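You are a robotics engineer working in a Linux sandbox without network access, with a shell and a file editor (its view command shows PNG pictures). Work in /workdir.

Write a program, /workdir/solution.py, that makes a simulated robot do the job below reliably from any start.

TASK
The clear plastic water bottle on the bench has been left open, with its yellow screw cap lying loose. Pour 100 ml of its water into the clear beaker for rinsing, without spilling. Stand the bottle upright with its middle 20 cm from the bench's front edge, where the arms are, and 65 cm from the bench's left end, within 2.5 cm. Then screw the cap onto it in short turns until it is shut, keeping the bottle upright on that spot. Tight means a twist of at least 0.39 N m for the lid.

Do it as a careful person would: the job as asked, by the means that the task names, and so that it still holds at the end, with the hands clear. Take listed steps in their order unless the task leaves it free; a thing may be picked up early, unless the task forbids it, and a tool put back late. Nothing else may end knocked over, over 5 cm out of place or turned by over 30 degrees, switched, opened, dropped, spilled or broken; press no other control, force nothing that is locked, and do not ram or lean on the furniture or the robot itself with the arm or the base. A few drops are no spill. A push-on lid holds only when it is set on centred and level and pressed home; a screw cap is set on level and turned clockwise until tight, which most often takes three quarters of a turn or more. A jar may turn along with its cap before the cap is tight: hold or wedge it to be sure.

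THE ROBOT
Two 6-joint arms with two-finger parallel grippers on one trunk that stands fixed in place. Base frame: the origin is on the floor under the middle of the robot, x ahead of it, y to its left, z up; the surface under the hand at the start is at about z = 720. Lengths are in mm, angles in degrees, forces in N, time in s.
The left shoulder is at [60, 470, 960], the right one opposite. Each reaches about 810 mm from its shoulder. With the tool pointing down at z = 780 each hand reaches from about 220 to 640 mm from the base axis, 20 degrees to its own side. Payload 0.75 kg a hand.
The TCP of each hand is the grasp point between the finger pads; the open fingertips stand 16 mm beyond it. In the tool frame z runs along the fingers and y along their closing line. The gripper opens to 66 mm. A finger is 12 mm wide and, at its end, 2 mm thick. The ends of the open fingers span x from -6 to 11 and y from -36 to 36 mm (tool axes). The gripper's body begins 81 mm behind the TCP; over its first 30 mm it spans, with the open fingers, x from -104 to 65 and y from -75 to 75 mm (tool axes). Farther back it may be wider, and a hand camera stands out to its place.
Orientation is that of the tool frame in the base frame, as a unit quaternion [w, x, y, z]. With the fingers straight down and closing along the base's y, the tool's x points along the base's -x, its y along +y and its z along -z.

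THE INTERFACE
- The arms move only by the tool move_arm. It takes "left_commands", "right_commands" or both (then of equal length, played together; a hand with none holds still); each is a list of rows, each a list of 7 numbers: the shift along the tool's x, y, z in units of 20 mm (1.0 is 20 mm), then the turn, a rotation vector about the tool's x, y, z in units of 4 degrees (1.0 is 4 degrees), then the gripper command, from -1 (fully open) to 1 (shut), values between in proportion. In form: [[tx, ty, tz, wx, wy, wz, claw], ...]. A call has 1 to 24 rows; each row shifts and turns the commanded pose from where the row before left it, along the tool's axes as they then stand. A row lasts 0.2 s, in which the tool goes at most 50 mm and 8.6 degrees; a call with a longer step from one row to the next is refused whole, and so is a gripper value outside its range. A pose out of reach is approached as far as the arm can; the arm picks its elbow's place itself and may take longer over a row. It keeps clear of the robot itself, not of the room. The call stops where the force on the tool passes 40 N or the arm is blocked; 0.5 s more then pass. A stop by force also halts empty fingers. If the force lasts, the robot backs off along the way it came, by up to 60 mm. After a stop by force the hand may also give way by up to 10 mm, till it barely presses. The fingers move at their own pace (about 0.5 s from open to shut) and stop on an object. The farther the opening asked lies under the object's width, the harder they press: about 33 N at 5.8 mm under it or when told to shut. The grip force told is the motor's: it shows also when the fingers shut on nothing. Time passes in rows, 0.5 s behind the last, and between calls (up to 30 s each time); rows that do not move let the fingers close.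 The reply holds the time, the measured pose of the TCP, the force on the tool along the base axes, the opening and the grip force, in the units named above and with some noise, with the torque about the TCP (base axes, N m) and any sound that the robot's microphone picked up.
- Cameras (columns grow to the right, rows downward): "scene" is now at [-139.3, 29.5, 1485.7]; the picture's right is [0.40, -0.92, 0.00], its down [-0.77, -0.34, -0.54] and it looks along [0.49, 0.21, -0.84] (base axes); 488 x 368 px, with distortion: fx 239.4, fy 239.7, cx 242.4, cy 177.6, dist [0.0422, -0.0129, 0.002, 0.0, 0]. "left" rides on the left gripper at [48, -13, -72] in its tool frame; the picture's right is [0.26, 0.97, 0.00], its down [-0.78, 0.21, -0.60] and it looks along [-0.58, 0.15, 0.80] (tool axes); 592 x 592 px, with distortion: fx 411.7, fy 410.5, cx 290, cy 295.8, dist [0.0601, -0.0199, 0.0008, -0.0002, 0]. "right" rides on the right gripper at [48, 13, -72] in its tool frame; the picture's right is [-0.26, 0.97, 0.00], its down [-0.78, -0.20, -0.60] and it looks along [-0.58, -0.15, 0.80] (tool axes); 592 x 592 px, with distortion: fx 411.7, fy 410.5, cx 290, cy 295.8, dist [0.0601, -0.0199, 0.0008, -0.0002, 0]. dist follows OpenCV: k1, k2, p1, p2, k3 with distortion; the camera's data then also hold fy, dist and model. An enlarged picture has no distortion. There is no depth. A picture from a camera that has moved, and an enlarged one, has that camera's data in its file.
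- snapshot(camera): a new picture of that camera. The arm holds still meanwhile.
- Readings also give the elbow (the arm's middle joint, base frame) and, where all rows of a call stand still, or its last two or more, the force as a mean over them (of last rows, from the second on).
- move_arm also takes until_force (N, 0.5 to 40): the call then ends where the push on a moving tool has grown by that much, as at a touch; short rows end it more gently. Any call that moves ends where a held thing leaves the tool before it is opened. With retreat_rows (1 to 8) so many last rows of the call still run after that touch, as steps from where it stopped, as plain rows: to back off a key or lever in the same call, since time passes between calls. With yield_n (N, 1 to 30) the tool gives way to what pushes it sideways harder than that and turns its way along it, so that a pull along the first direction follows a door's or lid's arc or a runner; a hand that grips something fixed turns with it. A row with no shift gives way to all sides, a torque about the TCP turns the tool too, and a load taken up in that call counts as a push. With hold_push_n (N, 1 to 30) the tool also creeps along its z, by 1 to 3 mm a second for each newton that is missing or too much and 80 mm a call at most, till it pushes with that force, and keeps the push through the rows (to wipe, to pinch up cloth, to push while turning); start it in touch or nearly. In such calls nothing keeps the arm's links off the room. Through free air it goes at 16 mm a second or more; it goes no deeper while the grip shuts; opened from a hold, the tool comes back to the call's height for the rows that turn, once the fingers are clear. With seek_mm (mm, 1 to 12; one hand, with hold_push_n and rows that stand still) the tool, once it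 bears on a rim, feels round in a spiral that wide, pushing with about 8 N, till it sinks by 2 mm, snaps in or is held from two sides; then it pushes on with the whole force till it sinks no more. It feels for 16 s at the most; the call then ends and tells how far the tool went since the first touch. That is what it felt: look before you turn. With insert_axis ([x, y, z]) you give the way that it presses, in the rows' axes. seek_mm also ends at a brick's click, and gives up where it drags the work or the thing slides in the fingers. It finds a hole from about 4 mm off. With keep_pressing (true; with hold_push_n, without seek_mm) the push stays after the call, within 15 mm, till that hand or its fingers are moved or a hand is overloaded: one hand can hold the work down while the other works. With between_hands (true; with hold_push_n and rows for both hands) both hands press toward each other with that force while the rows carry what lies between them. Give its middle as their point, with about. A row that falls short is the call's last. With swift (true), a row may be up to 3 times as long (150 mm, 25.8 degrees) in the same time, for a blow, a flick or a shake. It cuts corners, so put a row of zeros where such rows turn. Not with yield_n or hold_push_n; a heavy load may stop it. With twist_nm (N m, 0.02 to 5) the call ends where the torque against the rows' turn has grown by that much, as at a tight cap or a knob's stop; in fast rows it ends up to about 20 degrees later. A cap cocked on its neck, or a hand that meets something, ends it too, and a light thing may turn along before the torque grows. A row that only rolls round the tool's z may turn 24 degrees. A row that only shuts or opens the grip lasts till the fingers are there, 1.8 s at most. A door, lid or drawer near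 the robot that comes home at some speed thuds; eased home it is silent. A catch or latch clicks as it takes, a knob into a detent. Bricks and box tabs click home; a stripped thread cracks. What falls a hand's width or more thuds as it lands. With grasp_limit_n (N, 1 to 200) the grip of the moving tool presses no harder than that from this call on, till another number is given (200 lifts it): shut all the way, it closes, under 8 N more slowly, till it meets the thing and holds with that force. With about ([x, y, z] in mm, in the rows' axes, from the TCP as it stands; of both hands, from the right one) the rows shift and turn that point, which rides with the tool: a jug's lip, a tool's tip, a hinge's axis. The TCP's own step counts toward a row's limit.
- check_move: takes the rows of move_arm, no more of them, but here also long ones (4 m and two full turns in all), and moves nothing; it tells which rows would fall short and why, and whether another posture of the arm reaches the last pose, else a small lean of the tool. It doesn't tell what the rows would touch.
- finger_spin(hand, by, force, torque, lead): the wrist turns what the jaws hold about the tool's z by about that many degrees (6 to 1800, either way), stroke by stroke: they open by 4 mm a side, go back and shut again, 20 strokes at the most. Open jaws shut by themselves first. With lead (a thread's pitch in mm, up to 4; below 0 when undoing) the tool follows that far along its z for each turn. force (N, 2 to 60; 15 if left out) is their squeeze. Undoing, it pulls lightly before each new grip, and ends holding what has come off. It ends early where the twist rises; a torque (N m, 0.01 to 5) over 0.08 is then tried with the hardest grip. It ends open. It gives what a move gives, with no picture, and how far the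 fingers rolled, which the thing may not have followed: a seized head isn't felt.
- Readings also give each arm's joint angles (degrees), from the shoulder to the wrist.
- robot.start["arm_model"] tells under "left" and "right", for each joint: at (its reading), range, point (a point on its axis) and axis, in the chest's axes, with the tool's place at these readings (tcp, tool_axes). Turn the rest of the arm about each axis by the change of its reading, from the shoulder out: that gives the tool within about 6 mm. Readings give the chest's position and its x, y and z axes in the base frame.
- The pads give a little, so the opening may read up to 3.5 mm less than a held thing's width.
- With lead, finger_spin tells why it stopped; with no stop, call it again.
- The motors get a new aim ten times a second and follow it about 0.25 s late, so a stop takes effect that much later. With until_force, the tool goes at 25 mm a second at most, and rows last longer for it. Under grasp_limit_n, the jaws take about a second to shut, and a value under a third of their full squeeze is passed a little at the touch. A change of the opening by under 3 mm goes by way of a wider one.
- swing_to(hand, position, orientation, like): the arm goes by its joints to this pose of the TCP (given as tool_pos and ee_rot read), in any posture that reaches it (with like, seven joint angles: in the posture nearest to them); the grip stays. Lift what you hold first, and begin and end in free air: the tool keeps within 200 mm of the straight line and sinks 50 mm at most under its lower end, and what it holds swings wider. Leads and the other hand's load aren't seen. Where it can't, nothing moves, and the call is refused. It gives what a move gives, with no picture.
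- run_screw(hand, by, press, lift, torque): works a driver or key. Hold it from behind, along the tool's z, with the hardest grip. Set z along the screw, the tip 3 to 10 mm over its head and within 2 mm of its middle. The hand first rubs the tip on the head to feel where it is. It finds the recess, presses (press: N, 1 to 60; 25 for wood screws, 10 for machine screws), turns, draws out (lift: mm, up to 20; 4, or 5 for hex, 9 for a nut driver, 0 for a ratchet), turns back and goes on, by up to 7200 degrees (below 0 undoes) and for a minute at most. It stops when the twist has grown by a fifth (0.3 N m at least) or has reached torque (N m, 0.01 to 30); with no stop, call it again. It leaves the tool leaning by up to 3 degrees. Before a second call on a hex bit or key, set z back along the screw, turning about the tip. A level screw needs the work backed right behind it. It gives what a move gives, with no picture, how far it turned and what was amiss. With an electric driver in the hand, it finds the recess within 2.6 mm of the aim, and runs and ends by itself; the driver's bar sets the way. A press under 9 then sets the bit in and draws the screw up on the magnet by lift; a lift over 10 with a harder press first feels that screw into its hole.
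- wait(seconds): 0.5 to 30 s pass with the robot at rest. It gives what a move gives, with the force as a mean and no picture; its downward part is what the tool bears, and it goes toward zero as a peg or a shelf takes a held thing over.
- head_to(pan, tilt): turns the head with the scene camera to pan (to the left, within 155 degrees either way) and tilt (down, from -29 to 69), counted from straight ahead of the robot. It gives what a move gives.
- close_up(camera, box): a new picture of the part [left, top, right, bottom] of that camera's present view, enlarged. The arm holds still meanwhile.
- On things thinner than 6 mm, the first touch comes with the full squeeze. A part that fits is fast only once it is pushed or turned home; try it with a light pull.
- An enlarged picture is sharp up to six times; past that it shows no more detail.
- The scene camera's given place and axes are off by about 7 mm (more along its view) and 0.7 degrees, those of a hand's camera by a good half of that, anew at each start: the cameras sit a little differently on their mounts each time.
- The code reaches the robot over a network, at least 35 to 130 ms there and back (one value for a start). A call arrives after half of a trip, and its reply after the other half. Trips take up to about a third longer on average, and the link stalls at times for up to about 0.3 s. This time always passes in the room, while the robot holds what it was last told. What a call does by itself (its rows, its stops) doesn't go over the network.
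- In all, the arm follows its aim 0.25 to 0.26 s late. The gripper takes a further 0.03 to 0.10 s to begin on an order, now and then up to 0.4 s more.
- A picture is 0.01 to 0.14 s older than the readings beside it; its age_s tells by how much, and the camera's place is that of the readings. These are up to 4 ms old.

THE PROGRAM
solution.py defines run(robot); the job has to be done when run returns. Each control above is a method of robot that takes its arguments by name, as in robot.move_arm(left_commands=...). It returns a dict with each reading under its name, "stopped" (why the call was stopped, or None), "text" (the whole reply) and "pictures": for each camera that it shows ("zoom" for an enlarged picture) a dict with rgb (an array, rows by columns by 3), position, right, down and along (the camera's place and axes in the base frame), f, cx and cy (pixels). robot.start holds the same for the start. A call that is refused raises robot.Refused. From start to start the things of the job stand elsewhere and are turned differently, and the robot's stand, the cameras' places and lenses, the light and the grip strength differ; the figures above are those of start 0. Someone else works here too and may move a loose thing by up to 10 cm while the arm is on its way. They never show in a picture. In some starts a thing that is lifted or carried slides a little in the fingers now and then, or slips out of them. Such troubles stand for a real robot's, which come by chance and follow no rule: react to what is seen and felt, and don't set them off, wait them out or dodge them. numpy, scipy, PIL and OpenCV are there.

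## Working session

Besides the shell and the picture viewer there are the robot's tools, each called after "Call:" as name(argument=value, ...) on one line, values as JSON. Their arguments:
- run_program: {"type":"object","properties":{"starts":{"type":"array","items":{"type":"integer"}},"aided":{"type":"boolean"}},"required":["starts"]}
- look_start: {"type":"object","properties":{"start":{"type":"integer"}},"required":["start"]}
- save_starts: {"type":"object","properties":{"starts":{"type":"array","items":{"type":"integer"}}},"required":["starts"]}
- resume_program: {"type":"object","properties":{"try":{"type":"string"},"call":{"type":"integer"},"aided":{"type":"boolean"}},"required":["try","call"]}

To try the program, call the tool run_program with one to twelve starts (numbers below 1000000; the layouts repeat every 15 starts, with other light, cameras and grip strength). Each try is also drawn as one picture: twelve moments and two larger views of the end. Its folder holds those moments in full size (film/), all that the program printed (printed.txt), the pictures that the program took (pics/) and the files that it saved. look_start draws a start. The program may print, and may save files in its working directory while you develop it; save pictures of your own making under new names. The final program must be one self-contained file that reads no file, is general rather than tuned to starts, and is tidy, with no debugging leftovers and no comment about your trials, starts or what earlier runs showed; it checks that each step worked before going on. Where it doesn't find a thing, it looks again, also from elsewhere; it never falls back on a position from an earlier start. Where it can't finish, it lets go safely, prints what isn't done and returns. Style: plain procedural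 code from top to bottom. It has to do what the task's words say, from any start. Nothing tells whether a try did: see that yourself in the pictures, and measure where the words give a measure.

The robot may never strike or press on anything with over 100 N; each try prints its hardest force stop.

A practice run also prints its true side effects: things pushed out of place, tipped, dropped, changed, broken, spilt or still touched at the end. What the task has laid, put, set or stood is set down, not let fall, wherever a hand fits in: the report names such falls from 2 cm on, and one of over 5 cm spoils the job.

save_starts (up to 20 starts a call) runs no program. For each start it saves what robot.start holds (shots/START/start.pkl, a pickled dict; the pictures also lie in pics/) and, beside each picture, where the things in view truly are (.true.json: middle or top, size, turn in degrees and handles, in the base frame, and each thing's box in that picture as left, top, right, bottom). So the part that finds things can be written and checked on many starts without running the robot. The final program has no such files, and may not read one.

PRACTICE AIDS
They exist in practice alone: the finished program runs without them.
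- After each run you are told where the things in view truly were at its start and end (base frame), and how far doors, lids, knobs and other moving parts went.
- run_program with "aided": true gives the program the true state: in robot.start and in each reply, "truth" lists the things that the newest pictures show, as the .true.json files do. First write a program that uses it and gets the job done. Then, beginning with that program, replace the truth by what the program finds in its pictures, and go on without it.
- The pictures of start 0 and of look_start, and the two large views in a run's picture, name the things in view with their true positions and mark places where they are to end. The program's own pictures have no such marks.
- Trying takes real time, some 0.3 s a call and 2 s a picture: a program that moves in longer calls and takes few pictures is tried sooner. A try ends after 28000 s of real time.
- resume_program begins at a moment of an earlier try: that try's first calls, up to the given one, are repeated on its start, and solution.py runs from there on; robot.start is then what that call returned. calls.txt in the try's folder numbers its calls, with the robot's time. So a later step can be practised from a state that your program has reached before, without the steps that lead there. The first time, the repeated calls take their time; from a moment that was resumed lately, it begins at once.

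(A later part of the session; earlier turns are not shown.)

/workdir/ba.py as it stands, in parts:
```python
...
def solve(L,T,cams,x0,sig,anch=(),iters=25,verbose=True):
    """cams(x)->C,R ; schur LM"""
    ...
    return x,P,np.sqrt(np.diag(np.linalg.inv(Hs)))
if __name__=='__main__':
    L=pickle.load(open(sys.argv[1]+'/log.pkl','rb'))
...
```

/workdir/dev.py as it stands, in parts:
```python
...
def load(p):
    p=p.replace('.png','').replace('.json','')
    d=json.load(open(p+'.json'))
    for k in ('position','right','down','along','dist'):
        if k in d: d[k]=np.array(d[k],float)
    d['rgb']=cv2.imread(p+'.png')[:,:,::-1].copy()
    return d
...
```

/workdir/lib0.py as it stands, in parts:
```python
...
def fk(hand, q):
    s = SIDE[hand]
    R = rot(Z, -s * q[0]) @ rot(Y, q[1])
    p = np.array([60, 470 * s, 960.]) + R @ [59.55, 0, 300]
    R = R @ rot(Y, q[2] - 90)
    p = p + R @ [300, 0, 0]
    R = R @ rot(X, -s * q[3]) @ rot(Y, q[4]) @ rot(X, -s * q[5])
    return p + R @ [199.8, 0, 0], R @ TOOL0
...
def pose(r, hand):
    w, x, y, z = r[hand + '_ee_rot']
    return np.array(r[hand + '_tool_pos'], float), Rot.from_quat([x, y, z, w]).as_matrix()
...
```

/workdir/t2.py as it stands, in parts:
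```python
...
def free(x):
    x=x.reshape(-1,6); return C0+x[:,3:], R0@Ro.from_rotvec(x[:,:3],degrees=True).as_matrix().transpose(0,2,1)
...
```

View /tmp/a.png

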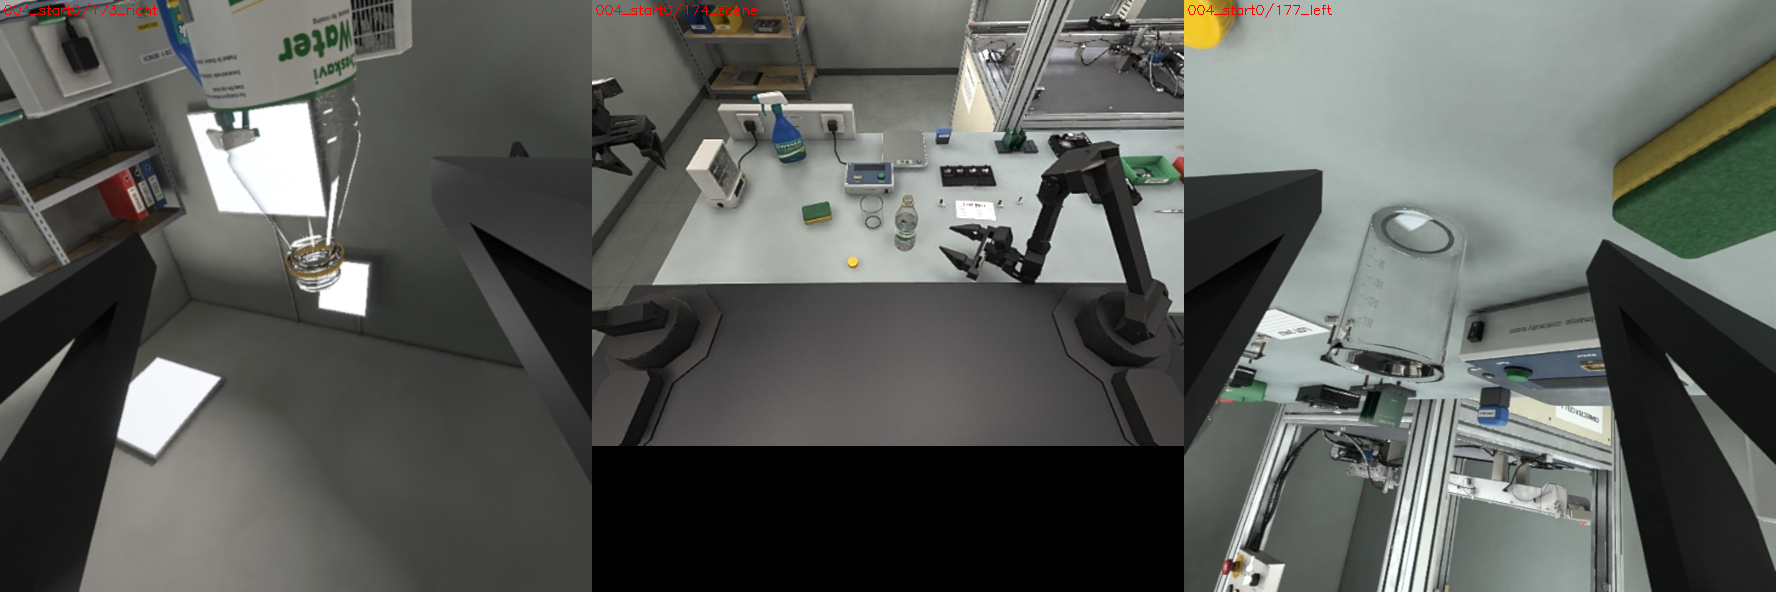

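```bash
cd /workdir; mkdir -p parts; cat > parts/p1_arm.py <<'EOF'
"""Pour 100 ml from the bottle into the beaker, stand the bottle on its spot and screw its cap on."""
import cv2
import numpy as np
from scipy.optimize import least_squares
from scipy.spatial.transform import Rotation

X, Y, Z = np.eye(3)

# The robot (mm, degrees).
SIDE = {'left': 1.0, 'right': -1.0}
SHOULDER = np.array([60.0, 470.0, 960.0])
UPPER_ARM = np.array([59.55, 0.0, 300.0])
FOREARM, WRIST_TO_TCP = 300.0, 199.8
JOINT_LOW = np.array([-165, -95, 12, -165, -96, -165])
JOINT_HIGH = np.array([165, 62, 168, 165, 117, 165])
TOOL_AXES = np.array([[0.0, 0, 1], [0, 1, 0], [-1, 0, 0]])
OPEN, SHUT = -1.0, 1.0

# What is known at present: the last readings, the commanded poses and the calibration.
state = {}


class Trouble(Exception):
    """A step did not work, and the job cannot go on."""


# ---------------------------------------------------------------- geometry

def rot(vector):
    """Rotation matrix of a rotation vector in degrees."""
    return cv2.Rodrigues(np.radians(np.asarray(vector, float)))[0]


def rotvec(matrix):
    return Rotation.from_matrix(matrix).as_rotvec(degrees=True)


def unit(v):
    return v / np.linalg.norm(v, axis=-1, keepdims=True)


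def heading(yaw):
    return rot(Z * yaw) @ X


def bearing(v):
    return np.degrees(np.arctan2(v[1], v[0]))


def at(xy, z):
    return np.array([xy[0], xy[1], z], float)


def pointing(yaw, pitch, roll=0.0):
    """Tool orientation with the fingers toward yaw and pitch degrees under the horizon."""
    return rot(Z * yaw) @ rot(Y * pitch) @ rot(X * roll) @ TOOL_AXES


def shoulder(hand):
    return SHOULDER * [1, SIDE[hand], 1]


def forward(hand, q):
    """Tool pose at the six joint angles q."""
    s = SIDE[hand]
    R = rot(-s * q[0] * Z) @ rot(q[1] * Y)
    p = shoulder(hand) + R @ UPPER_ARM
    R = R @ rot((q[2] - 90) * Y)
    p = p + FOREARM * R[:, 0]
    R = R @ rot(-s * q[3] * X) @ rot(q[4] * Y) @ rot(-s * q[5] * X)
    return p + WRIST_TO_TCP * R[:, 0], R @ TOOL_AXES


def inverse(hand, p, R, near):
    """Joint angles for a tool pose, in the posture nearest to near; out of reach, the arm is stretched."""
    s = SIDE[hand]
    w = p - WRIST_TO_TCP * R[:, 2] - shoulder(hand)
    upper, d = np.linalg.norm(UPPER_ARM), np.linalg.norm(w)
    lift = np.arccos(np.clip((upper ** 2 + d ** 2 - FOREARM ** 2) / (2 * upper * d), -1, 1))
    bend = np.arccos(np.clip((upper ** 2 + FOREARM ** 2 - d ** 2) / (2 * upper * FOREARM), -1, 1))
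    rise = np.degrees(np.arcsin(w[2] / d) + lift)
    drop = 180 - rise - np.degrees(bend)
    q2 = bearing(UPPER_ARM[[0, 2]]) - rise
    W = (rot(Z * bearing(w)) @ rot(Y * drop)).T @ R @ TOOL_AXES.T
    a, b, c = bearing([-W[2, 0], W[1, 0]]), np.degrees(np.arccos(np.clip(W[0, 0], -1, 1))), bearing([W[0, 2], W[0, 1]])
    both = np.array([[-s * bearing(w), q2, 90 + drop - q2, -s * (a + k), b * (1 - k / 90), -s * (c + k)] for k in (0, 180)])
    both = (both + 180) % 360 - 180
    return both[np.argmin(np.abs(both - near).sum(axis=1))]


def joint_margin(q):
    return min((q - JOINT_LOW).min(), (JOINT_HIGH - q).min())


# ---------------------------------------------------------------- moving the arms

def call(control, **arguments):
    state['reading'] = getattr(state['robot'], control)(**arguments)
    return state['reading']


def joints(hand):
    return np.delete(np.array(state['reading'][hand + '_joint angles'], float), 2)


def opening(hand):
    return state['reading'][hand + '_gripper_width']


def read_pose(hand):
    w, x, y, z = state['reading'][hand + '_ee_rot']
    return np.array(state['reading'][hand + '_tool_pos'], float), Rotation.from_quat([x, y, z, w]).as_matrix()


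def corrected(hand, q, offsets, p, R):
    """Where a frame that rides on the tool truly is, when it reads (p, R) at the joint readings q."""
    p0, R0 = forward(hand, q)
    p1, R1 = forward(hand, q + offsets)
    return p1 + R1 @ R0.T @ (p - p0), R1 @ R0.T @ R


def tool(hand):
    """The true pose of the tool."""
    return corrected(hand, joints(hand), state['offsets'][hand], *read_pose(hand))


def motor_angles(hand, p, R, near=None):
    """The joint readings at which the tool truly is at (p, R)."""
    return inverse(hand, p, R, joints(hand) if near is None else near) - state['offsets'][hand]


def rows_between(hand, start, end, step, turn):
    (p0, R0), (p1, R1) = start, end
    spin = rotvec(R0.T @ R1)
    n = int(np.ceil(max(np.linalg.norm(p1 - p0) / step, np.linalg.norm(spin) / turn, 1e-6)))
    return [[*((R0 @ rot(spin * i / n)).T @ (p1 - p0) / (20 * n)), *(spin / (4 * n)), state['grip'][hand]] for i in range(n)]


def drive(hand, postures, step=30.0, turn=6.0, rest=0, **options):
    """Lead the command in straight lines through the poses of these joint readings; False if the arm stopped."""
    poses = [state['command'][hand]] + [forward(hand, q) for q in postures]
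    rows = [row for a, b in zip(poses, poses[1:]) for row in rows_between(hand, a, b, step, turn)]
    rows = np.array(rows + [[0] * 6 + [state['grip'][hand]]] * rest, float)
    for part in np.array_split(rows, -(-len(rows) // 24)):
        if call('move_arm', **{hand + '_commands': part.tolist()}, **options)['stopped']:
            print('stopped:', state['reading']['stopped'])
            state['command'][hand] = read_pose(hand)
            return False
    state['command'][hand] = poses[-1]
    return True


def move(hand, p, R, **options):
    return drive(hand, [motor_angles(hand, p, R)], **options)


def swing(hand, q):
    """Go by the joints to the posture q, in free air."""
    p, R = forward(hand, q)
    call('swing_to', hand=hand, position=p.tolist(), orientation=np.roll(Rotation.from_matrix(R).as_quat(), 1).tolist(),
         like=np.insert(q, 2, 0.0).tolist())
    state['command'][hand] = (p, R)


def set_grip(hand, value, **options):
    state['grip'][hand] = value
    call('move_arm', **{hand + '_commands': [[0] * 6 + [value]] * 3}, **options)
    return opening(hand)


EOF
cat > parts/p2_cam.py <<'EOF'
# ---------------------------------------------------------------- cameras

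def view_of(camera, picture):
    """A picture with its lens and the pose that the camera has by the calibration."""
    view = dict(camera=camera, rgb=np.ascontiguousarray(picture['rgb']), dist=np.array(picture.get('dist', np.zeros(5)), float),
                K=np.array([[picture['f'], 0, picture['cx']], [0, picture.get('fy', picture['f']), picture['cy']], [0, 0, 1]]),
                read=(np.array(picture['position'], float),
                      Rotation.from_matrix(np.array([picture[k] for k in ('right', 'down', 'along')]).T).as_matrix()),
                q=joints(camera) if camera in SIDE else None)
    view['p'], view['R'] = camera_pose(view, state['offsets'].get(camera), state['mounts'][camera])
    return view


def camera_pose(view, offsets, mount):
    p, R = view['read']
    p, R = p + R @ mount[3:], R @ rot(mount[:3])
    return (p, R) if view['q'] is None else corrected(view['camera'], view['q'], offsets, p, R)


def snapshot(camera):
    return view_of(camera, state['robot'].snapshot(camera=camera)['pictures'][camera])


def close_up(camera, box):
    return view_of(camera, state['robot'].close_up(camera=camera, box=[int(round(v)) for v in box])['pictures']['zoom'])


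def project(view, points):
    """Pixels of points (any shape by 3) in the base frame."""
    local = (np.asarray(points, float) - view['p']) @ view['R']
    depth = np.maximum(local[..., 2], 1e-3)
    x, y = np.clip(local[..., 0] / depth, -1.6, 1.6), np.clip(local[..., 1] / depth, -1.6, 1.6)
    k1, k2, p1, p2 = view['dist'][:4]
    r2 = x * x + y * y
    radial = 1 + k1 * r2 + k2 * r2 * r2
    u, v = x * radial + 2 * p1 * x * y + p2 * (r2 + 2 * x * x), y * radial + p1 * (r2 + 2 * y * y) + 2 * p2 * x * y
    return np.stack([u, v], axis=-1) * np.diag(view['K'])[:2] + view['K'][:2, 2]


def sight_lines(view, pixels):
    """Directions of pixels in the camera's own axes."""
    flat = cv2.undistortPoints(np.array(pixels, float).reshape(-1, 1, 2), view['K'], view['dist'])[:, 0]
    return np.c_[flat, np.ones(len(flat))]


def on_level(view, pixels, z):
    """Points at the height z that show at these pixels."""
    rays = sight_lines(view, pixels) @ view['R'].T
    return view['p'] + rays * ((z - view['p'][2]) / rays[:, 2:])


# ---------------------------------------------------------------- calibration

def landmarks(view):
    """SIFT features, leaving out the black parts of the robot."""
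    grey = cv2.cvtColor(view['rgb'], cv2.COLOR_RGB2GRAY)
    black = cv2.morphologyEx((grey < 0.4 * np.percentile(grey, 80)).astype(np.uint8), cv2.MORPH_OPEN, np.ones((21, 21)))
    sift = cv2.SIFT_create(nfeatures=1200, contrastThreshold=0.012, enable_precise_upscale=True)
    points, traits = sift.detectAndCompute(grey, 1 - cv2.dilate(black, np.ones((9, 9))))
    return sight_lines(view, [k.pt for k in points]), np.sqrt(traits / traits.sum(axis=1, keepdims=True))


def matched_lines(views):
    """For all pairs of views, the sight lines that meet: first view, second view, first line, second line."""
    found = [landmarks(view) for view in views]
    pairs = []
    for i, (lines_i, traits_i) in enumerate(found):
        for j, (lines_j, traits_j) in enumerate(found[:i]):
            if np.linalg.norm(views[i]['p'] - views[j]['p']) < 20:
                continue
            likeness = traits_i @ traits_j.T
            second, first = np.sqrt(np.abs(1 - np.partition(likeness, -2, axis=1)[:, -2:])).T
            clear = first < 0.75 * second
            a, b = lines_i[clear], lines_j[likeness.argmax(axis=1)[clear]]
            moved = np.linalg.norm(a - b, axis=1) > 0.01
            a, b = a[moved], b[moved]
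            agree = cv2.findEssentialMat(a[:, :2], b[:, :2], np.eye(3), cv2.RANSAC, 0.999, 0.0025)[1] if len(a) >= 12 else None
            if agree is not None and agree.sum() >= 12:
                pairs += [(i, j, u, v) for u, v, ok in zip(a, b, agree.ravel()) if ok]
    return [np.array(column) for column in zip(*pairs)]


def fit_calibration(views):
    """Find the joints' zero errors and the cameras' mounts with which the sight lines meet; gives their uncertainty."""
    first, second, lines_a, lines_b = matched_lines(views)
    mount = [0.4] * 3 + [4.0] * 3
    spread = np.array([[0.4, 0.4, 0.4, 3, 3, 3]] * 2 + [mount, mount, [0.7] * 3 + [7.0] * 3])

    def unpack(x):
        x = x.reshape(5, 6) * spread
        return dict(zip(SIDE, x[:2])), dict(zip(('left', 'right', 'scene'), x[2:]))

    def misses(x):
        offsets, mounts = unpack(x)
        poses = [camera_pose(view, offsets.get(view['camera']), mounts[view['camera']]) for view in views]
        p, R = np.array([pose[0] for pose in poses]), np.array([pose[1] for pose in poses])
        a, b = np.einsum('nij,nj->ni', R[first], lines_a), np.einsum('nij,nj->ni', R[second], lines_b)
        across_a, across_b = np.cross(p[first] - p[second], a), np.cross(p[first] - p[second], b)
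        return 600 * (across_a * b).sum(axis=1) / np.sqrt((across_a ** 2 + across_b ** 2).sum(axis=1))

    x = np.zeros(30)
    for scale in (30, 10, 3, 1.5, 0.8, 0.8):
        weight = 1 / np.hypot(scale, misses(x))
        fit = least_squares(lambda x: np.r_[misses(x) * weight, x], x, max_nfev=3)
        x = fit.x
    state['offsets'], state['mounts'] = unpack(x)
    for view in views:
        view['p'], view['R'] = camera_pose(view, state['offsets'].get(view['camera']), state['mounts'][view['camera']])
    doubt = np.sqrt(np.diag(np.linalg.inv(fit.jac.T @ fit.jac))).reshape(5, 6) * spread
    print('calib', len(first), np.median(np.abs(misses(x))), (np.abs(misses(x)) < 1).mean(), 'doubt', doubt.round(2).tolist())
    return doubt


EOF
cat > t4.py <<'EOF'
import pickle,time,sys
exec(open('parts/p1_arm.py').read()+open('parts/p2_cam.py').read())
np.set_printoptions(precision=2,suppress=True,linewidth=160)
import lib0
for h in SIDE:
    q=np.array([30,20,80,40,-60,100.]); print(inverse(h,*lib0.fk(h,q),q))
L=pickle.load(open('runs/003_start0/log.pkl','rb'))
state.update(offsets={h:np.zeros(6) for h in SIDE},mounts={c:np.zeros(6) for c in ('left','right','scene')})
V=[]
for e in L:
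    if 'q' in e: state['reading']={e['hand']+'_joint angles':np.insert(e['q'],2,0)}
    V.append(view_of(e['hand'],e['pic']))
t=time.time();fit_calibration(V);print(time.time()-t)
print(state['offsets'],state['mounts'])
C,R,P=pickle.load(open('runs/003_start0/free.pkl','rb'))
for v,c,r in list(zip(V,C,R))[::3]: print(v['camera'],v['p']-c,rotvec(v['R']@r))
EOF
python3 t4.py; ls -l --time-style=full-iso runs/003_start0/pics/*png | sed -n '1p;4p;5p;6p;7p;8p;$p'; ls -l --time-style=full-iso runs/004_start0/pics/*png
```

```text
[ 30.  20.  80.  40. -60. 100.]
[ 30.  20.  80.  40. -60. 100.]
calib 6705 0.35625547983949907 0.7998508575689783 doubt [[0.02, 0.04, 0.04, 0.02, 0.04, 0.39], [0.02, 0.04, 0.03, 0.01, 0.02, 0.38], [0.02, 0.24, 0.31, 0.39, 0.13, 0.1], [0.02, 0.23, 0.31, 0.33, 0.2, 0.09], [0.07, 0.06, 0.03, 1.09, 1.27, 0.78]]
20.63665533065796
{'left': array([-0.58, -0.14, -0.28,  2.48, -0.63,  0.79]), 'right': array([-0.16, -0.02, -0.37, -0.17,  0.87, -3.44])} {'left': array([-0.63,  0.58,  0.09,  0.93, -2.25,  1.31]), 'right': array([ 0.1 , -0.11, -0.11,  1.29,  3.42,  5.3 ]), 'scene': array([-0.23, -0.04,  0.36,  1.8 , -0.91, -0.19])}
scene [ 0.2  -3.95  4.78] [-0.1   0.08  0.4 ]
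left [ 1.48 -4.27 -1.4 ] [ 0.27 -0.05  0.49]
left [ 3.46 -4.82  0.53] [0.13 0.14 0.48]
left [ 2.6  -4.74  0.05] [0.14 0.14 0.51]
right [ 2.4  -3.57  0.8 ] [ 0.06 -0.1   0.45]
right [ 1.64 -5.16  1.78] [ 0.35 -0.11  0.47]
right [ 2.22 -4.11  0.  ] [ 0.06 -0.19  0.42]
right [ 1.41 -4.25  0.62] [ 0.08 -0.1   0.45]
right [ 1.18 -4.14  0.41] [ 0.11 -0.2   0.44]
-rw-r--r-- 1 agent agent 410760 1970-01-01 00:00:00.000000000 +0000 runs/003_start0/pics/000_left.png
-rw-r--r-- 1 agent agent 233472 1970-01-01 00:00:00.000000000 +0000 runs/003_start0/pics/005_scene.png
-rw-r--r-- 1 agent agent 234407 1970-01-01 00:00:00.000000000 +0000 runs/003_start0/pics/006_zoom.png
-rw-r--r-- 1 agent agent 387695 1970-01-01 00:00:00.000000000 +0000 runs/003_start0/pics/008_left.png
-rw-r--r-- 1 agent agent 396764 1970-01-01 00:00:00.000000000 +0000 runs/003_start0/pics/011_left.png
-rw-r--r-- 1 agent agent 389818 1970-01-01 00:00:00.000000000 +0000 runs/003_start0/pics/013_left.png
-rw-r--r-- 1 agent agent 440561 1970-01-01 00:00:00.000000000 +0000 runs/003_start0/pics/062_right.png
-rw-r--r-- 1 agent agent 410760 1970-01-01 00:00:00.000000000 +0000 runs/004_start0/pics/000_left.png
-rw-r--r-- 1 agent agent 392802 1970-01-01 00:00:00.000000000 +0000 runs/004_start0/pics/000_right.png
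-rw-r--r-- 1 agent agent 228205 1970-01-01 00:00:00.000000000 +0000 runs/004_start0/pics/000_scene.png
-rw-r--r-- 1 agent agent 394559 1970-01-01 00:00:00.000000000 +0000 runs/004_start0/pics/173_right.png
-rw-r--r-- 1 agent agent 237866 1970-01-01 00:00:00.000000000 +0000 runs/004_start0/pics/174_scene.png
-rw-r--r-- 1 agent agent 424204 1970-01-01 00:00:00.000000000 +0000 runs/004_start0/pics/177_left.png
```

```bash
cd /workdir; cat > t5.py <<'EOF'
exec(open('parts/p1_arm.py').read())
np.set_printoptions(precision=0,suppress=True,linewidth=160)
camR=Rotation.from_matrix(np.array([[0.26,0.97,0],[-0.78,0.21,-0.6],[-0.58,0.15,0.8]]).T).as_matrix(); camp=np.array([48,-13,-72.])
def look(c,t,spin):
    c=np.array(c,float); a=unit(np.array(t)-c); r=unit(np.cross(Z,a)); d=np.cross(a,r)
    R=np.array([r,d,a]).T@rot(Z*spin)@camR.T
    p=c-R@camp; q=inverse('left',p,R,np.array([40,20,70,0,80,30])); print(q.round().astype(int).tolist(),p,joint_margin(q).round(),R[:,2]*100)
look((340,330,1110),(640,170,740),0)
look((420,240,1080),(660,110,740),50)
look((330,170,1060),(640,90,740),-35)
look((440,110,1120),(660,60,740),10)
look((350,40,1100),(640,0,740),60)
look((440,-20,1080),(660,-40,740),-40)
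look((330,-40,1070),(640,-80,740),5)
look((470,60,1080),(660,-100,740),-60)
look((480,250,1130),(620,-20,740),20)
print()
look((430,230,1080),(200,100,720),0)
look((430,230,1080),(200,100,720),60)
look((430,230,1080),(200,100,720),-60)
print(inverse('left',np.array([300,620,1100.]),pointing(30,80),np.zeros(6)+[0,0,0,0,80,0]))
EOF
python3 t5.py
```

```text
[27, -2, 96, 0, 80, -16] [ 390.  304. 1043.] 37.0 [  9.  -5. -99.]
[44, 20, 78, -30, 79, -35] [ 468.  217. 1011.] 38.0 [ 40.  31. -86.]
[38, 7, 97, 15, 57, 30] [388. 154. 996.] 55.0 [ 13. -39. -91.]
[42, 53, 11, -3, 123, 4] [ 481.  102. 1043.] -6.0 [ -7.  12. -99.]
[63, 57, 11, -39, 123, -27] [ 404.   36. 1031.] -6.0 [ 34.  48. -81.]
[45, 58, 11, 15, 94, 61] [ 485.  -26. 1005.] -1.0 [  2. -39. -92.]
[60, 57, 11, -8, 110, 31] [ 387.  -47. 1004.] -1.0 [ 13.   4. -99.]
[35, 59, 11, 33, 96, 38] [ 507.   26. 1008.] -1.0 [-16. -54. -82.]
[34, 28, 51, -9, 93, -60] [ 505.  205. 1059.] 24.0 [ 21.   5. -98.]

[39, 12, 84, 0, 83, -126] [ 387.  205. 1008.] 34.0 [   1.    0. -100.]
[26, 1, 106, 35, 59, 156] [ 387.  202. 1009.] 9.0 [  5. -57. -82.]
[38, 38, 50, 1, 127, -77] [ 385.  208. 1008.] -10.0 [-46.  34. -82.]
[-32. -21. 104.   0.  87.  -2.]
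```

```bash
cd /workdir; cat >> t5.py <<'EOF'
print('----')
look((330,340,1100),(640,200,740),0)
look((400,260,1080),(680,130,740),55)
look((330,200,1060),(660,120,740),-40)
look((380,130,1090),(680,80,740),10)
look((290,70,1080),(660,20,740),50)
look((380,40,1060),(680,0,740),-35)
look((280,0,1060),(660,-60,740),0)
look((440,150,1070),(680,-40,740),-60)
look((460,280,1120),(640,20,740),15)
look((430,230,1080),(230,50,720),0)
EOF
python3 t5.py | sed -n '/----/,$p'
```

```text
----
[26, -4, 100, 0, 77, -14] [ 383.  317. 1034.] 40.0 [ 11.  -5. -99.]
[45, 14, 88, -35, 75, -31] [ 453.  238. 1014.] 42.0 [ 47.  32. -82.]
[34, 2, 104, 20, 52, 27] [390. 184. 998.] 60.0 [ 17. -43. -88.]
[46, 33, 49, -8, 97, 13] [ 434.  122. 1022.] 20.0 [ 10.   9. -99.]
[66, 39, 46, -33, 107, -1] [ 353.   64. 1020.] 10.0 [ 39.  41. -82.]
[46, 31, 61, 9, 67, 49] [437.  31. 995.] 31.0 [ 15. -36. -92.]
[63, 38, 45, -11, 89, 39] [ 344.  -10. 1002.] 24.0 [ 23.  -3. -97.]
[28, 29, 66, 36, 72, 15] [ 484.  112. 1005.] 33.0 [ -7. -61. -79.]
[31, 22, 62, -7, 89, -51] [ 491.  237. 1051.] 28.0 [ 17.   3. -99.]
[39, 14, 81, 0, 85, -114] [ 393.  196. 1008.] 32.0 [   0.   -0. -100.]
```

```bash
cd /workdir; cat > parts/p3_survey.py <<'EOF'
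PARKED = np.array([-6.0, -24, 112, 0, 82, 0])
SURVEY = np.array([[26, -4, 100, 0, 77, -14], [31, 22, 62, -7, 89, -51], [45, 14, 88, -35, 75, -31], [66, 39, 46, -33, 105, -1],
                   [63, 38, 45, -11, 89, 39], [46, 31, 61, 9, 67, 49], [46, 33, 49, -8, 97, 13], [28, 29, 66, 36, 72, 15],
                   [34, 2, 104, 20, 52, 27]], float)
LOOK_BACK = np.array([39.0, 14, 81, 0, 85, -114])


def travel(hand, q, rest=0):
    """Go to the posture q with all joints turning evenly."""
    start = inverse(hand, *state['command'][hand], joints(hand))
    parts = int(np.abs(q - start).max() / 15) + 1
    return drive(hand, np.linspace(start, q, parts + 1)[1:], step=45, turn=8, rest=rest)


def survey():
    call('head_to', pan=0, tilt=48)
    for hand in SIDE:
        travel(hand, PARKED)
    views = [snapshot('scene')]
    for centre in ([450, 0, 760], [620, 200, 760], [620, -220, 760]):
        views.append(look_at('scene', centre, 330 if centre[1] == 0 else 230, views[0]))
    for hand in SIDE:
        for q in [*SURVEY, LOOK_BACK]:
            travel(hand, q, rest=2)
            views.append(snapshot(hand))
        travel(hand, PARKED)
    fit_calibration(views)
    return views


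def look_at(camera, point, radius, wide):
    """An enlarged picture of what lies within radius of the point; wide is a picture from the camera's present place."""
    height, width = wide['rgb'].shape[:2]
    half = wide['K'][0, 0] * radius / ((np.asarray(point) - wide['p']) @ wide['R'][:, 2])
    half = np.clip(half, width / 12, width / 2) * np.array([1, height / width])
    centre = np.clip(project(wide, point), half, [width, height] - half)
    return close_up(camera, [*(centre - half), *(centre + half)])


def begin(robot):
    state.update(robot=robot, reading=robot.start, grip={hand: OPEN for hand in SIDE},
                 offsets={hand: np.zeros(6) for hand in SIDE}, mounts={camera: np.zeros(6) for camera in (*SIDE, 'scene')})
    state['command'] = {hand: read_pose(hand) for hand in SIDE}


EOF
cat > exp.py <<'EOF'
import pickle, time
def run(robot):
    begin(robot)
    t=time.time()
    views = survey()
    print(time.time()-t, state['offsets'], state['mounts'])
    pickle.dump(dict(views=views, state={k: v for k, v in state.items() if k != 'robot'}), open('survey.pkl', 'wb'))
EOF
cat parts/p1_arm.py parts/p2_cam.py parts/p3_survey.py exp.py > solution.py; python3 -c "
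exec(open('solution.py').read()); print(forward('left',PARKED))"
```

```text
(array([ 325.43072644,  497.89789352, 1071.99006435]), array([[-0.97941287, -0.10452846,  0.17269691],
       [-0.10294044,  0.9945219 ,  0.01815118],
       [-0.17364818,  0.        , -0.98480775]]))
```

Call:
run_program(starts=[0,1,4])

```text
start 0: the program ran to its end; ended at 75 s after 51 calls; force stops 0; side effects: none; picture: runs/005_start0/film.png
truly, at the start (base frame, mm): deionised water bottle middle [360.0, -56.0, 826.0], turned -82.0 degrees; lab beaker middle [441.0, 45.0, 767.0], turned -8.0 degrees; bench top top [510.0, -320.0, 720.0], turned -90.0 degrees; lid middle [290.0, 100.0, 726.0], turned -90.0 degrees; creased connector part middle [509.0, -190.0, 736.0], turned -105.0 degrees; lot card middle [490.0, -300.0, 721.0], turned -95.0 degrees; tester switch middle [557.0, 0.0, 746.0], turned to -12.0 degrees (shut -12.0, open 12.0); sponge middle [470.0, 230.0, 735.0]; test button middle [600.0, 18.0, 776.0], slid to -0.0 (shut 0.0, open 3.0); connector part middle [504.0, -385.0, 736.0], turned -98.0 degrees; tester socket contacts middle [598.0, 100.0, 773.0], slid to -0.0 (shut 0.0, open 2.0)
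truly, at the end (base frame, mm): deionised water bottle middle [360.0, -56.0, 826.0], turned -82.0 degrees; lab beaker middle [441.0, 45.0, 767.0], turned -8.0 degrees; bench top top [510.0, -320.0, 720.0], turned -90.0 degrees; ioniser fan middle [570.0, 548.0, 835.0], turned to -0.0 degrees (shut 0.0, open 360.0); bench ioniser middle [570.0, 547.0, 812.0], turned -90.0 degrees; connector part middle [519.0, -456.0, 736.0], turned -70.0 degrees; board two forty-three socket contacts middle [516.0, -562.0, 723.0], slid to -0.0 (shut 0.0, open 2.0); connector part middle [504.0, -385.0, 736.0], turned -98.0 degrees; circuit board middle [530.0, -560.0, 723.0], turned -82.0 degrees; lot card middle [490.0, -300.0, 721.0], turned -95.0 degrees; flux remover spray trigger middle [748.0, 404.0, 945.0], turned to -0.0 degrees (shut 0.0, open 20.0)
truly, parts that move: tester switch turns from -12 (shut) to 12 (open) degrees: -12 at the start, -12 to -12 on the way, -12 at the end; test button slides from 0 (shut) to 3 (open) mm: -0 at the start, -0 to -0 on the way, -0 at the end; tester socket contacts slides from 0 (shut) to 2 (open) mm: -0 at the start, -0 to -0 on the way, -0 at the end; ioniser fan turns from 0 (shut) to 360 (open) degrees: -0 at the start, -0 to -0 on the way, -0 at the end; flux remover spray trigger turns from 0 (shut) to 20 (open) degrees: -0 at the start, -0 to -0 on the way, -0 at the end; board two forty-three socket contacts slides from 0 (shut) to 2 (open) mm: -0 at the start, -0 to -0 on the way, -0 at the end; parts scale tare button slides from 0 (shut) to 2 (open) mm: -0 at the start, -0 to -0 on the way, -0 at the end; ioniser switch turns from -12 (shut) to 12 (open) degrees: -12 at the start, -12 to -12 on the way, -12 at the end
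calib 5446 0.3455436160902327 0.8082996694821888 doubt [[0.02, 0.03, 0.03, 0.01, 0.02, 0.39], [0.02, 0.03, 0.03, 0.01, 0.02, 0.39], [0.02, 0.23, 0.31, 0.34, 0.12, 0.3], [0.02, 0.23, 0.31, 0.31, 0.13, 0.29], [0.04, 0.05, 0.02, 0.84, 0.79, 0.6]]
111.95139455795288 {'left': array([-0.51155841, -0.16245929,  0.22620512,  2.34896467, -1.14107731,
        0.98980585]), 'right': array([-0.19023029,  0.12867611, -0.29697031, -0.06907653,  0.78202482,
       -3.25595751])} {'left': array([-0.20369101,  0.37001149,  0.33411153,  2.14204494,  0.7387414 ,
        0.68075855]), 'right': array([ 0.03347988,  0.03531944, -0.22950261,  1.02052832,  2.90098014,
        6.27528568]), 'scene': array([-0.24176932, -0.0888376 ,  0.35329912,  2.75567577,  0.33042463,
        1.60835996])}

start 1: the program ran to its end; ended at 71 s after 51 calls; force stops 0; side effects: none; picture: runs/005_start1/film.png
truly, at the start (base frame, mm): deionised water bottle middle [541.0, -96.0, 826.0], turned 149.0 degrees; lab beaker middle [474.0, 165.0, 767.0], turned 125.0 degrees; bench top top [610.0, -270.0, 720.0], turned -90.0 degrees; lid middle [390.0, 150.0, 726.0], turned -90.0 degrees; connector part middle [624.0, -736.0, 761.0], turned -94.0 degrees; board two forty-two socket contacts middle [648.0, -693.0, 749.0], slid to -0.0 (shut 0.0, open 2.0); tweezers middle [582.0, -889.0, 724.0], turned -90.0 degrees; tweezer leaf middle [577.0, -882.0, 724.0], turned to -0.0 degrees (shut 0.0, open 4.0); circuit board middle [662.0, -694.0, 749.0], turned -94.0 degrees; number two pallet middle [660.0, -720.0, 741.0], turned -94.0 degrees; number two pallet clamp middle [680.0, -740.0, 760.0], turned to -0.0 degrees (shut 0.0, open 105.0)
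truly, at the end (base frame, mm): deionised water bottle middle [541.0, -96.0, 826.0], turned 149.0 degrees; lab beaker middle [474.0, 165.0, 767.0], turned 125.0 degrees; bench top top [610.0, -270.0, 720.0], turned -90.0 degrees; ioniser fan middle [670.0, 599.0, 835.0], turned to -0.0 degrees (shut 0.0, open 360.0)
truly, parts that move: board two forty-two socket contacts slides from 0 (shut) to 2 (open) mm: -0 at the start, -0 to -0 on the way, -0 at the end; tweezer leaf turns from 0 (shut) to 4 (open) degrees: -0 at the start, -0 to -0 on the way, -0 at the end; number two pallet clamp turns from 0 (shut) to 105 (open) degrees: -0 at the start, -0 to -0 on the way, -0 at the end; ioniser fan turns from 0 (shut) to 360 (open) degrees: -0 at the start, -0 to -0 on the way, -0 at the end; tester socket contacts slides from 0 (shut) to 2 (open) mm: -0 at the start, -0 to -0 on the way, -0 at the end; test button slides from 0 (shut) to 3 (open) mm: -0 at the start, -0 to -0 on the way, -0 at the end; tester switch turns from -12 (shut) to 12 (open) degrees: -12 at the start, -12 to -12 on the way, -12 at the end; board two forty-three socket contacts slides from 0 (shut) to 2 (open) mm: -0 at the start, -0 to -0 on the way, -0 at the end
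calib 5871 0.4452685313634416 0.7622210866973258 doubt [[0.02, 0.03, 0.03, 0.01, 0.02, 0.39], [0.02, 0.03, 0.03, 0.01, 0.02, 0.39], [0.02, 0.23, 0.31, 0.3, 0.14, 0.31], [0.02, 0.23, 0.31, 0.38, 0.12, 0.28], [0.03, 0.05, 0.03, 0.96, 0.47, 0.62]]
107.26757788658142 {'left': array([-0.72530256,  0.4984468 , -0.81723819,  4.22564985, -0.36064847,
        1.79346832]), 'right': array([ 1.61668206,  0.53291748, -0.15218019, -7.01877099,  1.70598287,
       -2.32919569])} {'left': array([ 2.34498010e-01,  1.39225256e-03, -1.73900684e-01, -6.44896667e+00,
        2.37757849e+00,  8.18509545e+00]), 'right': array([ 0.197331  , -0.14332603, -0.69689384,  0.08604207, -2.90474139,
       -2.66729072]), 'scene': array([-0.35082082, -0.47106501,  0.91011106,  8.98996645, -4.30059276,
        0.7509259 ])}

start 4: the program ran to its end; ended at 70 s after 51 calls; force stops 0; side effects: none; picture: runs/005_start4/film.png
truly, at the start (base frame, mm): deionised water bottle middle [559.0, -48.0, 826.0], turned 95.0 degrees; lab beaker middle [371.0, 182.0, 767.0], turned 106.0 degrees; bench top top [560.0, -320.0, 720.0], turned -90.0 degrees; lid middle [340.0, 100.0, 726.0], turned -90.0 degrees; sponge middle [520.0, 230.0, 735.0]; creased connector part middle [559.0, -190.0, 736.0], turned -105.0 degrees; tester socket contacts middle [648.0, 100.0, 773.0], slid to -0.0 (shut 0.0, open 2.0); lot card middle [540.0, -300.0, 721.0], turned -95.0 degrees; test button middle [650.0, 18.0, 776.0], slid to -0.0 (shut 0.0, open 3.0); continuity tester middle [670.0, 60.0, 748.0], turned -90.0 degrees
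truly, at the end (base frame, mm): deionised water bottle middle [559.0, -48.0, 826.0], turned 95.0 degrees; lab beaker middle [371.0, 182.0, 767.0], turned 106.0 degrees; bench top top [560.0, -320.0, 720.0], turned -90.0 degrees; ioniser fan middle [620.0, 549.0, 835.0], turned to -0.0 degrees (shut 0.0, open 360.0); bench ioniser middle [620.0, 547.0, 812.0], turned -90.0 degrees; connector part middle [569.0, -455.0, 736.0], turned -70.0 degrees; board two forty-three socket contacts middle [566.0, -562.0, 723.0], slid to -0.0 (shut 0.0, open 2.0); connector part middle [554.0, -385.0, 736.0], turned -98.0 degrees; circuit board middle [580.0, -560.0, 723.0], turned -82.0 degrees
truly, parts that move: tester socket contacts slides from 0 (shut) to 2 (open) mm: -0 at the start, -0 to -0 on the way, -0 at the end; test button slides from 0 (shut) to 3 (open) mm: -0 at the start, -0 to -0 on the way, -0 at the end; ioniser fan turns from 0 (shut) to 360 (open) degrees: -0 at the start, -0 to -0 on the way, -0 at the end; flux remover spray trigger turns from 0 (shut) to 20 (open) degrees: -0 at the start, -0 to -0 on the way, -0 at the end; tester switch turns from -12 (shut) to 12 (open) degrees: -12 at the start, -12 to -12 on the way, -12 at the end; parts scale tare button slides from 0 (shut) to 2 (open) mm: -0 at the start, -0 to -0 on the way, -0 at the end; board two forty-three socket contacts slides from 0 (shut) to 2 (open) mm: -0 at the start, -0 to -0 on the way, -0 at the end; ioniser switch turns from -12 (shut) to 12 (open) degrees: -12 at the start, -12 to -12 on the way, -12 at the end
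calib 5339 0.4112647958087559 0.7967784229256415 doubt [[0.02, 0.03, 0.03, 0.01, 0.02, 0.39], [0.02, 0.03, 0.03, 0.01, 0.02, 0.39], [0.02, 0.23, 0.31, 0.33, 0.12, 0.28], [0.02, 0.23, 0.31, 0.33, 0.11, 0.32], [0.04, 0.05, 0.03, 0.84, 0.72, 0.63]]
101.54595255851746 {'left': array([-0.56957127, -0.49773534,  0.14629941,  0.22769428, -0.91275008,
       -2.3851519 ]), 'right': array([ 1.50730058,  0.30260532, -1.00165399, -2.54754485, -2.23087318,
        0.87677655])} {'left': array([-0.30293909,  0.01574831,  0.25982742,  1.74766554,  1.87291574,
        3.62116398]), 'right': array([0.2722381 , 0.01949221, 0.3643138 , 3.21423583, 1.6128276 ,
       3.22746234]), 'scene': array([  0.04864155,  -0.59950908,  -0.33539486,   3.23222961,
        -0.78882818, -10.57242168])}
```

```bash
cd /workdir; cat > map.py <<'EOF'
# pooled free-pose bundle adjustment in the bench frame of start 0
import pickle,time,sys
exec(open('parts/p1_arm.py').read()+open('parts/p2_cam.py').read())
import scipy.sparse as sp, scipy.sparse.linalg as spl
np.set_printoptions(precision=2,suppress=True,linewidth=170)
BENCH={0:(0,0),1:(100,50),2:(50,-50),3:(100,50),4:(50,0),5:(0,0),6:(50,50),7:(0,0),8:(100,0),9:(0,0),10:(100,0),11:(100,0),12:(50,0),13:(100,0),14:(0,0)}
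def tracks(V,F):
    par={}
    def find(a):
        while par.setdefault(a,a)!=a: a=par[a]
        return a
    for i in range(len(V)):
        for j in range(i):
            like=F[i][1]@F[j][1].T; k=like.argmax(1); r=np.arange(len(k)); b=like[r,k].copy(); like[r,k]=0; s=like.max(1)
            ok=np.sqrt(np.abs(1-b))<0.75*np.sqrt(np.abs(1-s)); ia=r[ok]; ib=k[ok]
            if len(ia)<14: continue
            a=F[i][0][ia]@V[i]['R'].T; bb=F[j][0][ib]@V[j]['R'].T; t=V[i]['P']-V[j]['P']
            e=600*np.abs((np.cross(t,a)*bb).sum(1))/np.sqrt((np.cross(t,a)**2+np.cross(t,bb)**2).sum(1)+1e-9)
            ia,ib=ia[e<12],ib[e<12]
            if len(ia)<14: continue
            m=cv2.findEssentialMat(F[i][0][ia,:2],F[j][0][ib,:2],np.eye(3),cv2.RANSAC,0.999,0.002)[1]
            if m is None or m.sum()<14: continue
            for x,y,o in zip(ia,ib,m.ravel()):
                if o: par[find((i,x))]=find((j,y))
    T={}
    for a in list(par): T.setdefault(find(a),[]).append(a)
    out=[]
    for t in T.values():
        c=np.bincount([i for i,k in t]); t=[(i,k) for i,k in t if c[i]==1]
        if len(t)>=4: out.append(t)
    return out
def freeba(V,F,T):
    ci=np.array([i for t in T for i,k in t]);pi=np.array([n for n,t in enumerate(T) for _ in t]);U=np.array([F[i][0][k] for t in T for i,k in t])
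    C=np.array([v['P'] for v in V]);R=np.array([v['R'] for v in V]);C0=C.copy();R0=R.copy();nP=len(T);nV=len(V)
    d=unit(np.einsum('nij,nj->ni',R[ci],U));M=np.eye(3)-d[:,:,None]*d[:,None]
    w=np.ones(len(ci))
    for _ in range(4):
        A=np.zeros((nP,3,3))+1e-9*np.eye(3);b=np.zeros((nP,3));np.add.at(A,pi,M*w[:,None,None]);np.add.at(b,pi,np.einsum('nij,nj->ni',M,C[ci])*w[:,None])
        P=np.linalg.solve(A,b[...,None])[...,0]; w=1/(1+(np.linalg.norm(np.einsum('nij,nj->ni',M,P[pi]-C[ci]),axis=1)/4)**2)
    f=np.array([v['K'][0,0] for v in V])[ci]
    for it in range(22):
        D=P[pi]-C[ci];c=np.einsum('nji,nj->ni',R[ci],D);z=c[:,2]; r=(c[:,:2]/z[:,None]-U[:,:2])*f[:,None]
        e=np.linalg.norm(r,axis=1);s=max(.5,8*.7**it);w=(z>50)/np.sqrt(1+(e/s)**2)/max(.4,s/2)
        G=np.zeros((len(z),2,3));G[:,0,0]=G[:,1,1]=1/z;G[:,:,2]=-c[:,:2]/z[:,None]**2;G=np.einsum('nab,ncb->nac',G*(f*w)[:,None,None],R[ci])
        Jr=np.cross(G,D[:,None])*np.pi/180
        vals=np.concatenate([Jr,-G,G],2);cols=np.concatenate([6*ci[:,None]+np.arange(6),6*nV+3*pi[:,None]+np.arange(3)],1)
        J=sp.csr_matrix((vals.ravel(),(np.repeat(np.arange(2*len(z)),9),np.repeat(cols,2,0).ravel())),shape=(2*len(z),6*nV+3*nP))
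        pw=np.r_[np.tile([1/.7]*3+[1/5]*3,nV),np.full(3*nP,.003)]**2
        x0=np.r_[np.c_[Rotation.from_matrix(R@R0.transpose(0,2,1)).as_rotvec(degrees=True),C-C0].ravel(),np.zeros(3*nP)]
        dx=-spl.spsolve((J.T@J+sp.diags(pw)).tocsc(),J.T@(r*w[:,None]).ravel()+pw*x0)
        dc=dx[:6*nV].reshape(-1,6);R=Rotation.from_rotvec(dc[:,:3],degrees=True).as_matrix()@R;C+=dc[:,3:];P+=np.clip(dx[6*nV:].reshape(-1,3),-100,100)
    print('obs',len(e),'pts',nP,'med',np.median(e),(e<1).mean())
    return C,R,P,ci,pi,e
if __name__=='__main__':
    V=[]
    for d in sys.argv[1:]:
        n=int(d.split('start')[-1]); s=pickle.load(open(d+'/survey.pkl','rb'))
        for v in s['views']:
            v['shift']=np.r_[BENCH[n%15],0.]; v['P']=v['p']-v['shift']; v['run']=d; V.append(v)
    F=[landmarks(v) for v in V]; T=tracks(V,F); C,R,P,ci,pi,e=freeba(V,F,T)
    for i,v in enumerate(V): v['C']=C[i]+v['shift'];v['Rt']=R[i];v['n']=((ci==i)&(e<1)).sum(); v.pop('rgb')
    pickle.dump((V,F,T,P,ci,pi,e),open('map.pkl','wb'))
    for v in V: print(v['run'][-7:],v['camera'][0],v['n'],v['C']-v['p'],rotvec(v['Rt']@v['R'].T))
EOF
time python3 map.py runs/005_start0 runs/005_start1 runs/005_start4
```

```text
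obs 12190 pts 1490 med 0.3516769476411571 0.7328137817883511
_start0 s 35 [ 0.65 -2.38  3.12] [0.07 0.14 0.14]
_start0 s 52 [-1.14 -1.66  3.79] [0.1  0.05 0.14]
_start0 s 88 [-1.26 -1.93  1.73] [ 0.12 -0.05  0.17]
_start0 s 65 [-2.47 -3.84  0.81] [ 0.15 -0.11  0.25]
_start0 l 141 [0.08 0.79 1.98] [0.1  0.07 0.24]
_start0 l 114 [0.33 0.7  1.6 ] [0.14 0.05 0.23]
_start0 l 180 [ 0.03 -0.02  1.43] [ 0.21 -0.02  0.24]
_start0 l 286 [ 0.12 -0.45  0.72] [ 0.26 -0.06  0.21]
_start0 l 158 [ 0.18 -0.82  0.62] [ 0.29 -0.1   0.22]
_start0 l 95 [ 0.84 -0.01  0.48] [ 0.2  -0.03  0.21]
_start0 l 143 [0.55 0.11 1.02] [0.16 0.   0.23]
_start0 l 129 [0.89 0.95 0.79] [0.06 0.04 0.21]
_start0 l 171 [0.62 0.54 1.68] [0.14 0.05 0.19]
_start0 l 0 [0. 0. 0.] [0. 0. 0.]
_start0 r 172 [ 1.98 -2.57  0.54] [ 0.15 -0.    0.28]
_start0 r 102 [ 3.16 -2.86  0.67] [0.29 0.04 0.31]
_start0 r 113 [ 2.64 -2.39  0.47] [0.24 0.05 0.32]
_start0 r 242 [ 1.04 -1.91  1.15] [0.28 0.06 0.26]
_start0 r 178 [ 0.65 -0.86  1.4 ] [0.26 0.08 0.23]
_start0 r 145 [ 1.4  -0.34  0.99] [0.16 0.03 0.24]
_start0 r 160 [ 1.86 -1.29  1.  ] [0.2  0.03 0.26]
_start0 r 125 [ 1.75 -1.35  1.05] [0.14 0.03 0.26]
_start0 r 141 [ 2.01 -1.49  0.64] [0.15 0.04 0.24]
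_start0 r 0 [0. 0. 0.] [0. 0. 0.]
_start1 s 37 [ 4.35  0.23 -3.89] [-0.23 -0.1   0.58]
_start1 s 55 [ 2.2   2.66 -2.53] [-0.29 -0.19  0.54]
_start1 s 107 [ 1.13  1.21 -1.89] [-0.19 -0.22  0.56]
_start1 s 57 [ 1.86  2.31 -2.81] [-0.24 -0.24  0.55]
_start1 l 163 [-0.7   5.35 -1.41] [-0.23 -0.2   0.49]
_start1 l 99 [-0.24  5.52 -0.12] [-0.27 -0.15  0.57]
_start1 l 194 [ 0.69  5.83 -0.1 ] [-0.3  -0.12  0.4 ]
_start1 l 196 [2.27 5.24 1.35] [-0.31 -0.04  0.51]
_start1 l 145 [2.53 4.19 1.87] [-0.3  -0.08  0.56]
_start1 l 116 [2.1  4.45 0.86] [-0.2  -0.16  0.56]
_start1 l 171 [1.45 5.48 0.67] [-0.28 -0.1   0.58]
_start1 l 157 [0.82 4.43 0.49] [-0.13 -0.17  0.61]
_start1 l 128 [0.82 4.27 0.13] [-0.16 -0.15  0.53]
_start1 l 0 [0. 0. 0.] [0. 0. 0.]
_start1 r 138 [6.22 5.72 1.05] [-0.37 -0.23  0.61]
_start1 r 130 [5.74 8.27 2.8 ] [-0.43 -0.11  0.49]
_start1 r 117 [5.19 7.08 1.25] [-0.48 -0.2   0.59]
_start1 r 248 [3.24 6.05 0.29] [-0.43 -0.19  0.39]
_start1 r 190 [ 2.72  5.3  -0.71] [-0.36 -0.22  0.39]
_start1 r 128 [ 3.4   6.57 -0.55] [-0.39 -0.33  0.42]
_start1 r 176 [3.83 6.99 0.78] [-0.36 -0.2   0.38]
_start1 r 129 [4.77 7.62 0.43] [-0.46 -0.24  0.41]
_start1 r 108 [ 3.99  5.04 -0.23] [-0.39 -0.31  0.6 ]
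_start1 r 0 [0. 0. 0.] [0. 0. 0.]
_start4 s 34 [-2.01  0.95 -0.84] [-0.03  0.25 -0.72]
_start4 s 48 [-3.74  1.14  2.26] [ 0.09  0.24 -0.75]
_start4 s 68 [-3.84  0.98  1.06] [ 0.09  0.17 -0.72]
_start4 s 79 [-3.49  1.71  2.4 ] [ 0.08  0.24 -0.76]
_start4 l 151 [ 0.82 -4.25 -0.21] [ 0.06  0.31 -0.58]
_start4 l 94 [ 0.29 -6.41 -1.12] [ 0.17  0.31 -0.54]
_start4 l 198 [-0.83 -6.26 -1.13] [ 0.24  0.24 -0.53]
_start4 l 273 [-3.07 -5.72 -1.33] [ 0.28  0.16 -0.53]
_start4 l 177 [-3.88 -4.37 -1.26] [ 0.4   0.24 -0.75]
_start4 l 182 [-2.91 -5.39 -2.12] [ 0.2   0.19 -0.63]
_start4 l 113 [-1.37 -5.64 -1.47] [ 0.17  0.26 -0.59]
_start4 l 183 [-1.18 -5.43 -2.08] [ 0.08  0.25 -0.69]
_start4 l 173 [-1.   -4.67 -1.09] [ 0.14  0.22 -0.63]
_start4 l 0 [0. 0. 0.] [0. 0. 0.]
_start4 r 123 [-8.33 -5.08 -3.36] [-0.02  0.07 -0.79]
_start4 r 82 [-7.3  -7.05 -2.66] [ 0.06  0.06 -0.77]
_start4 r 129 [-6.31 -6.48 -2.83] [ 0.13  0.12 -0.72]
_start4 r 197 [-3.53 -3.91 -1.56] [ 0.17  0.28 -0.72]
_start4 r 155 [-2.98 -2.71 -0.71] [ 0.12  0.3  -0.75]
_start4 r 136 [-3.54 -4.13 -1.45] [-0.02  0.29 -0.7 ]
_start4 r 116 [-4.56 -4.81 -1.95] [ 0.09  0.2  -0.78]
_start4 r 94 [-5.34 -5.2  -1.75] [-0.1   0.17 -0.82]
_start4 r 104 [-6.2  -4.   -2.18] [ 0.01  0.17 -0.81]
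_start4 r 0 [0. 0. 0.] [0. 0. 0.]
real	1m36.302s
user	1m59.784s
sys	0m4.867s
```

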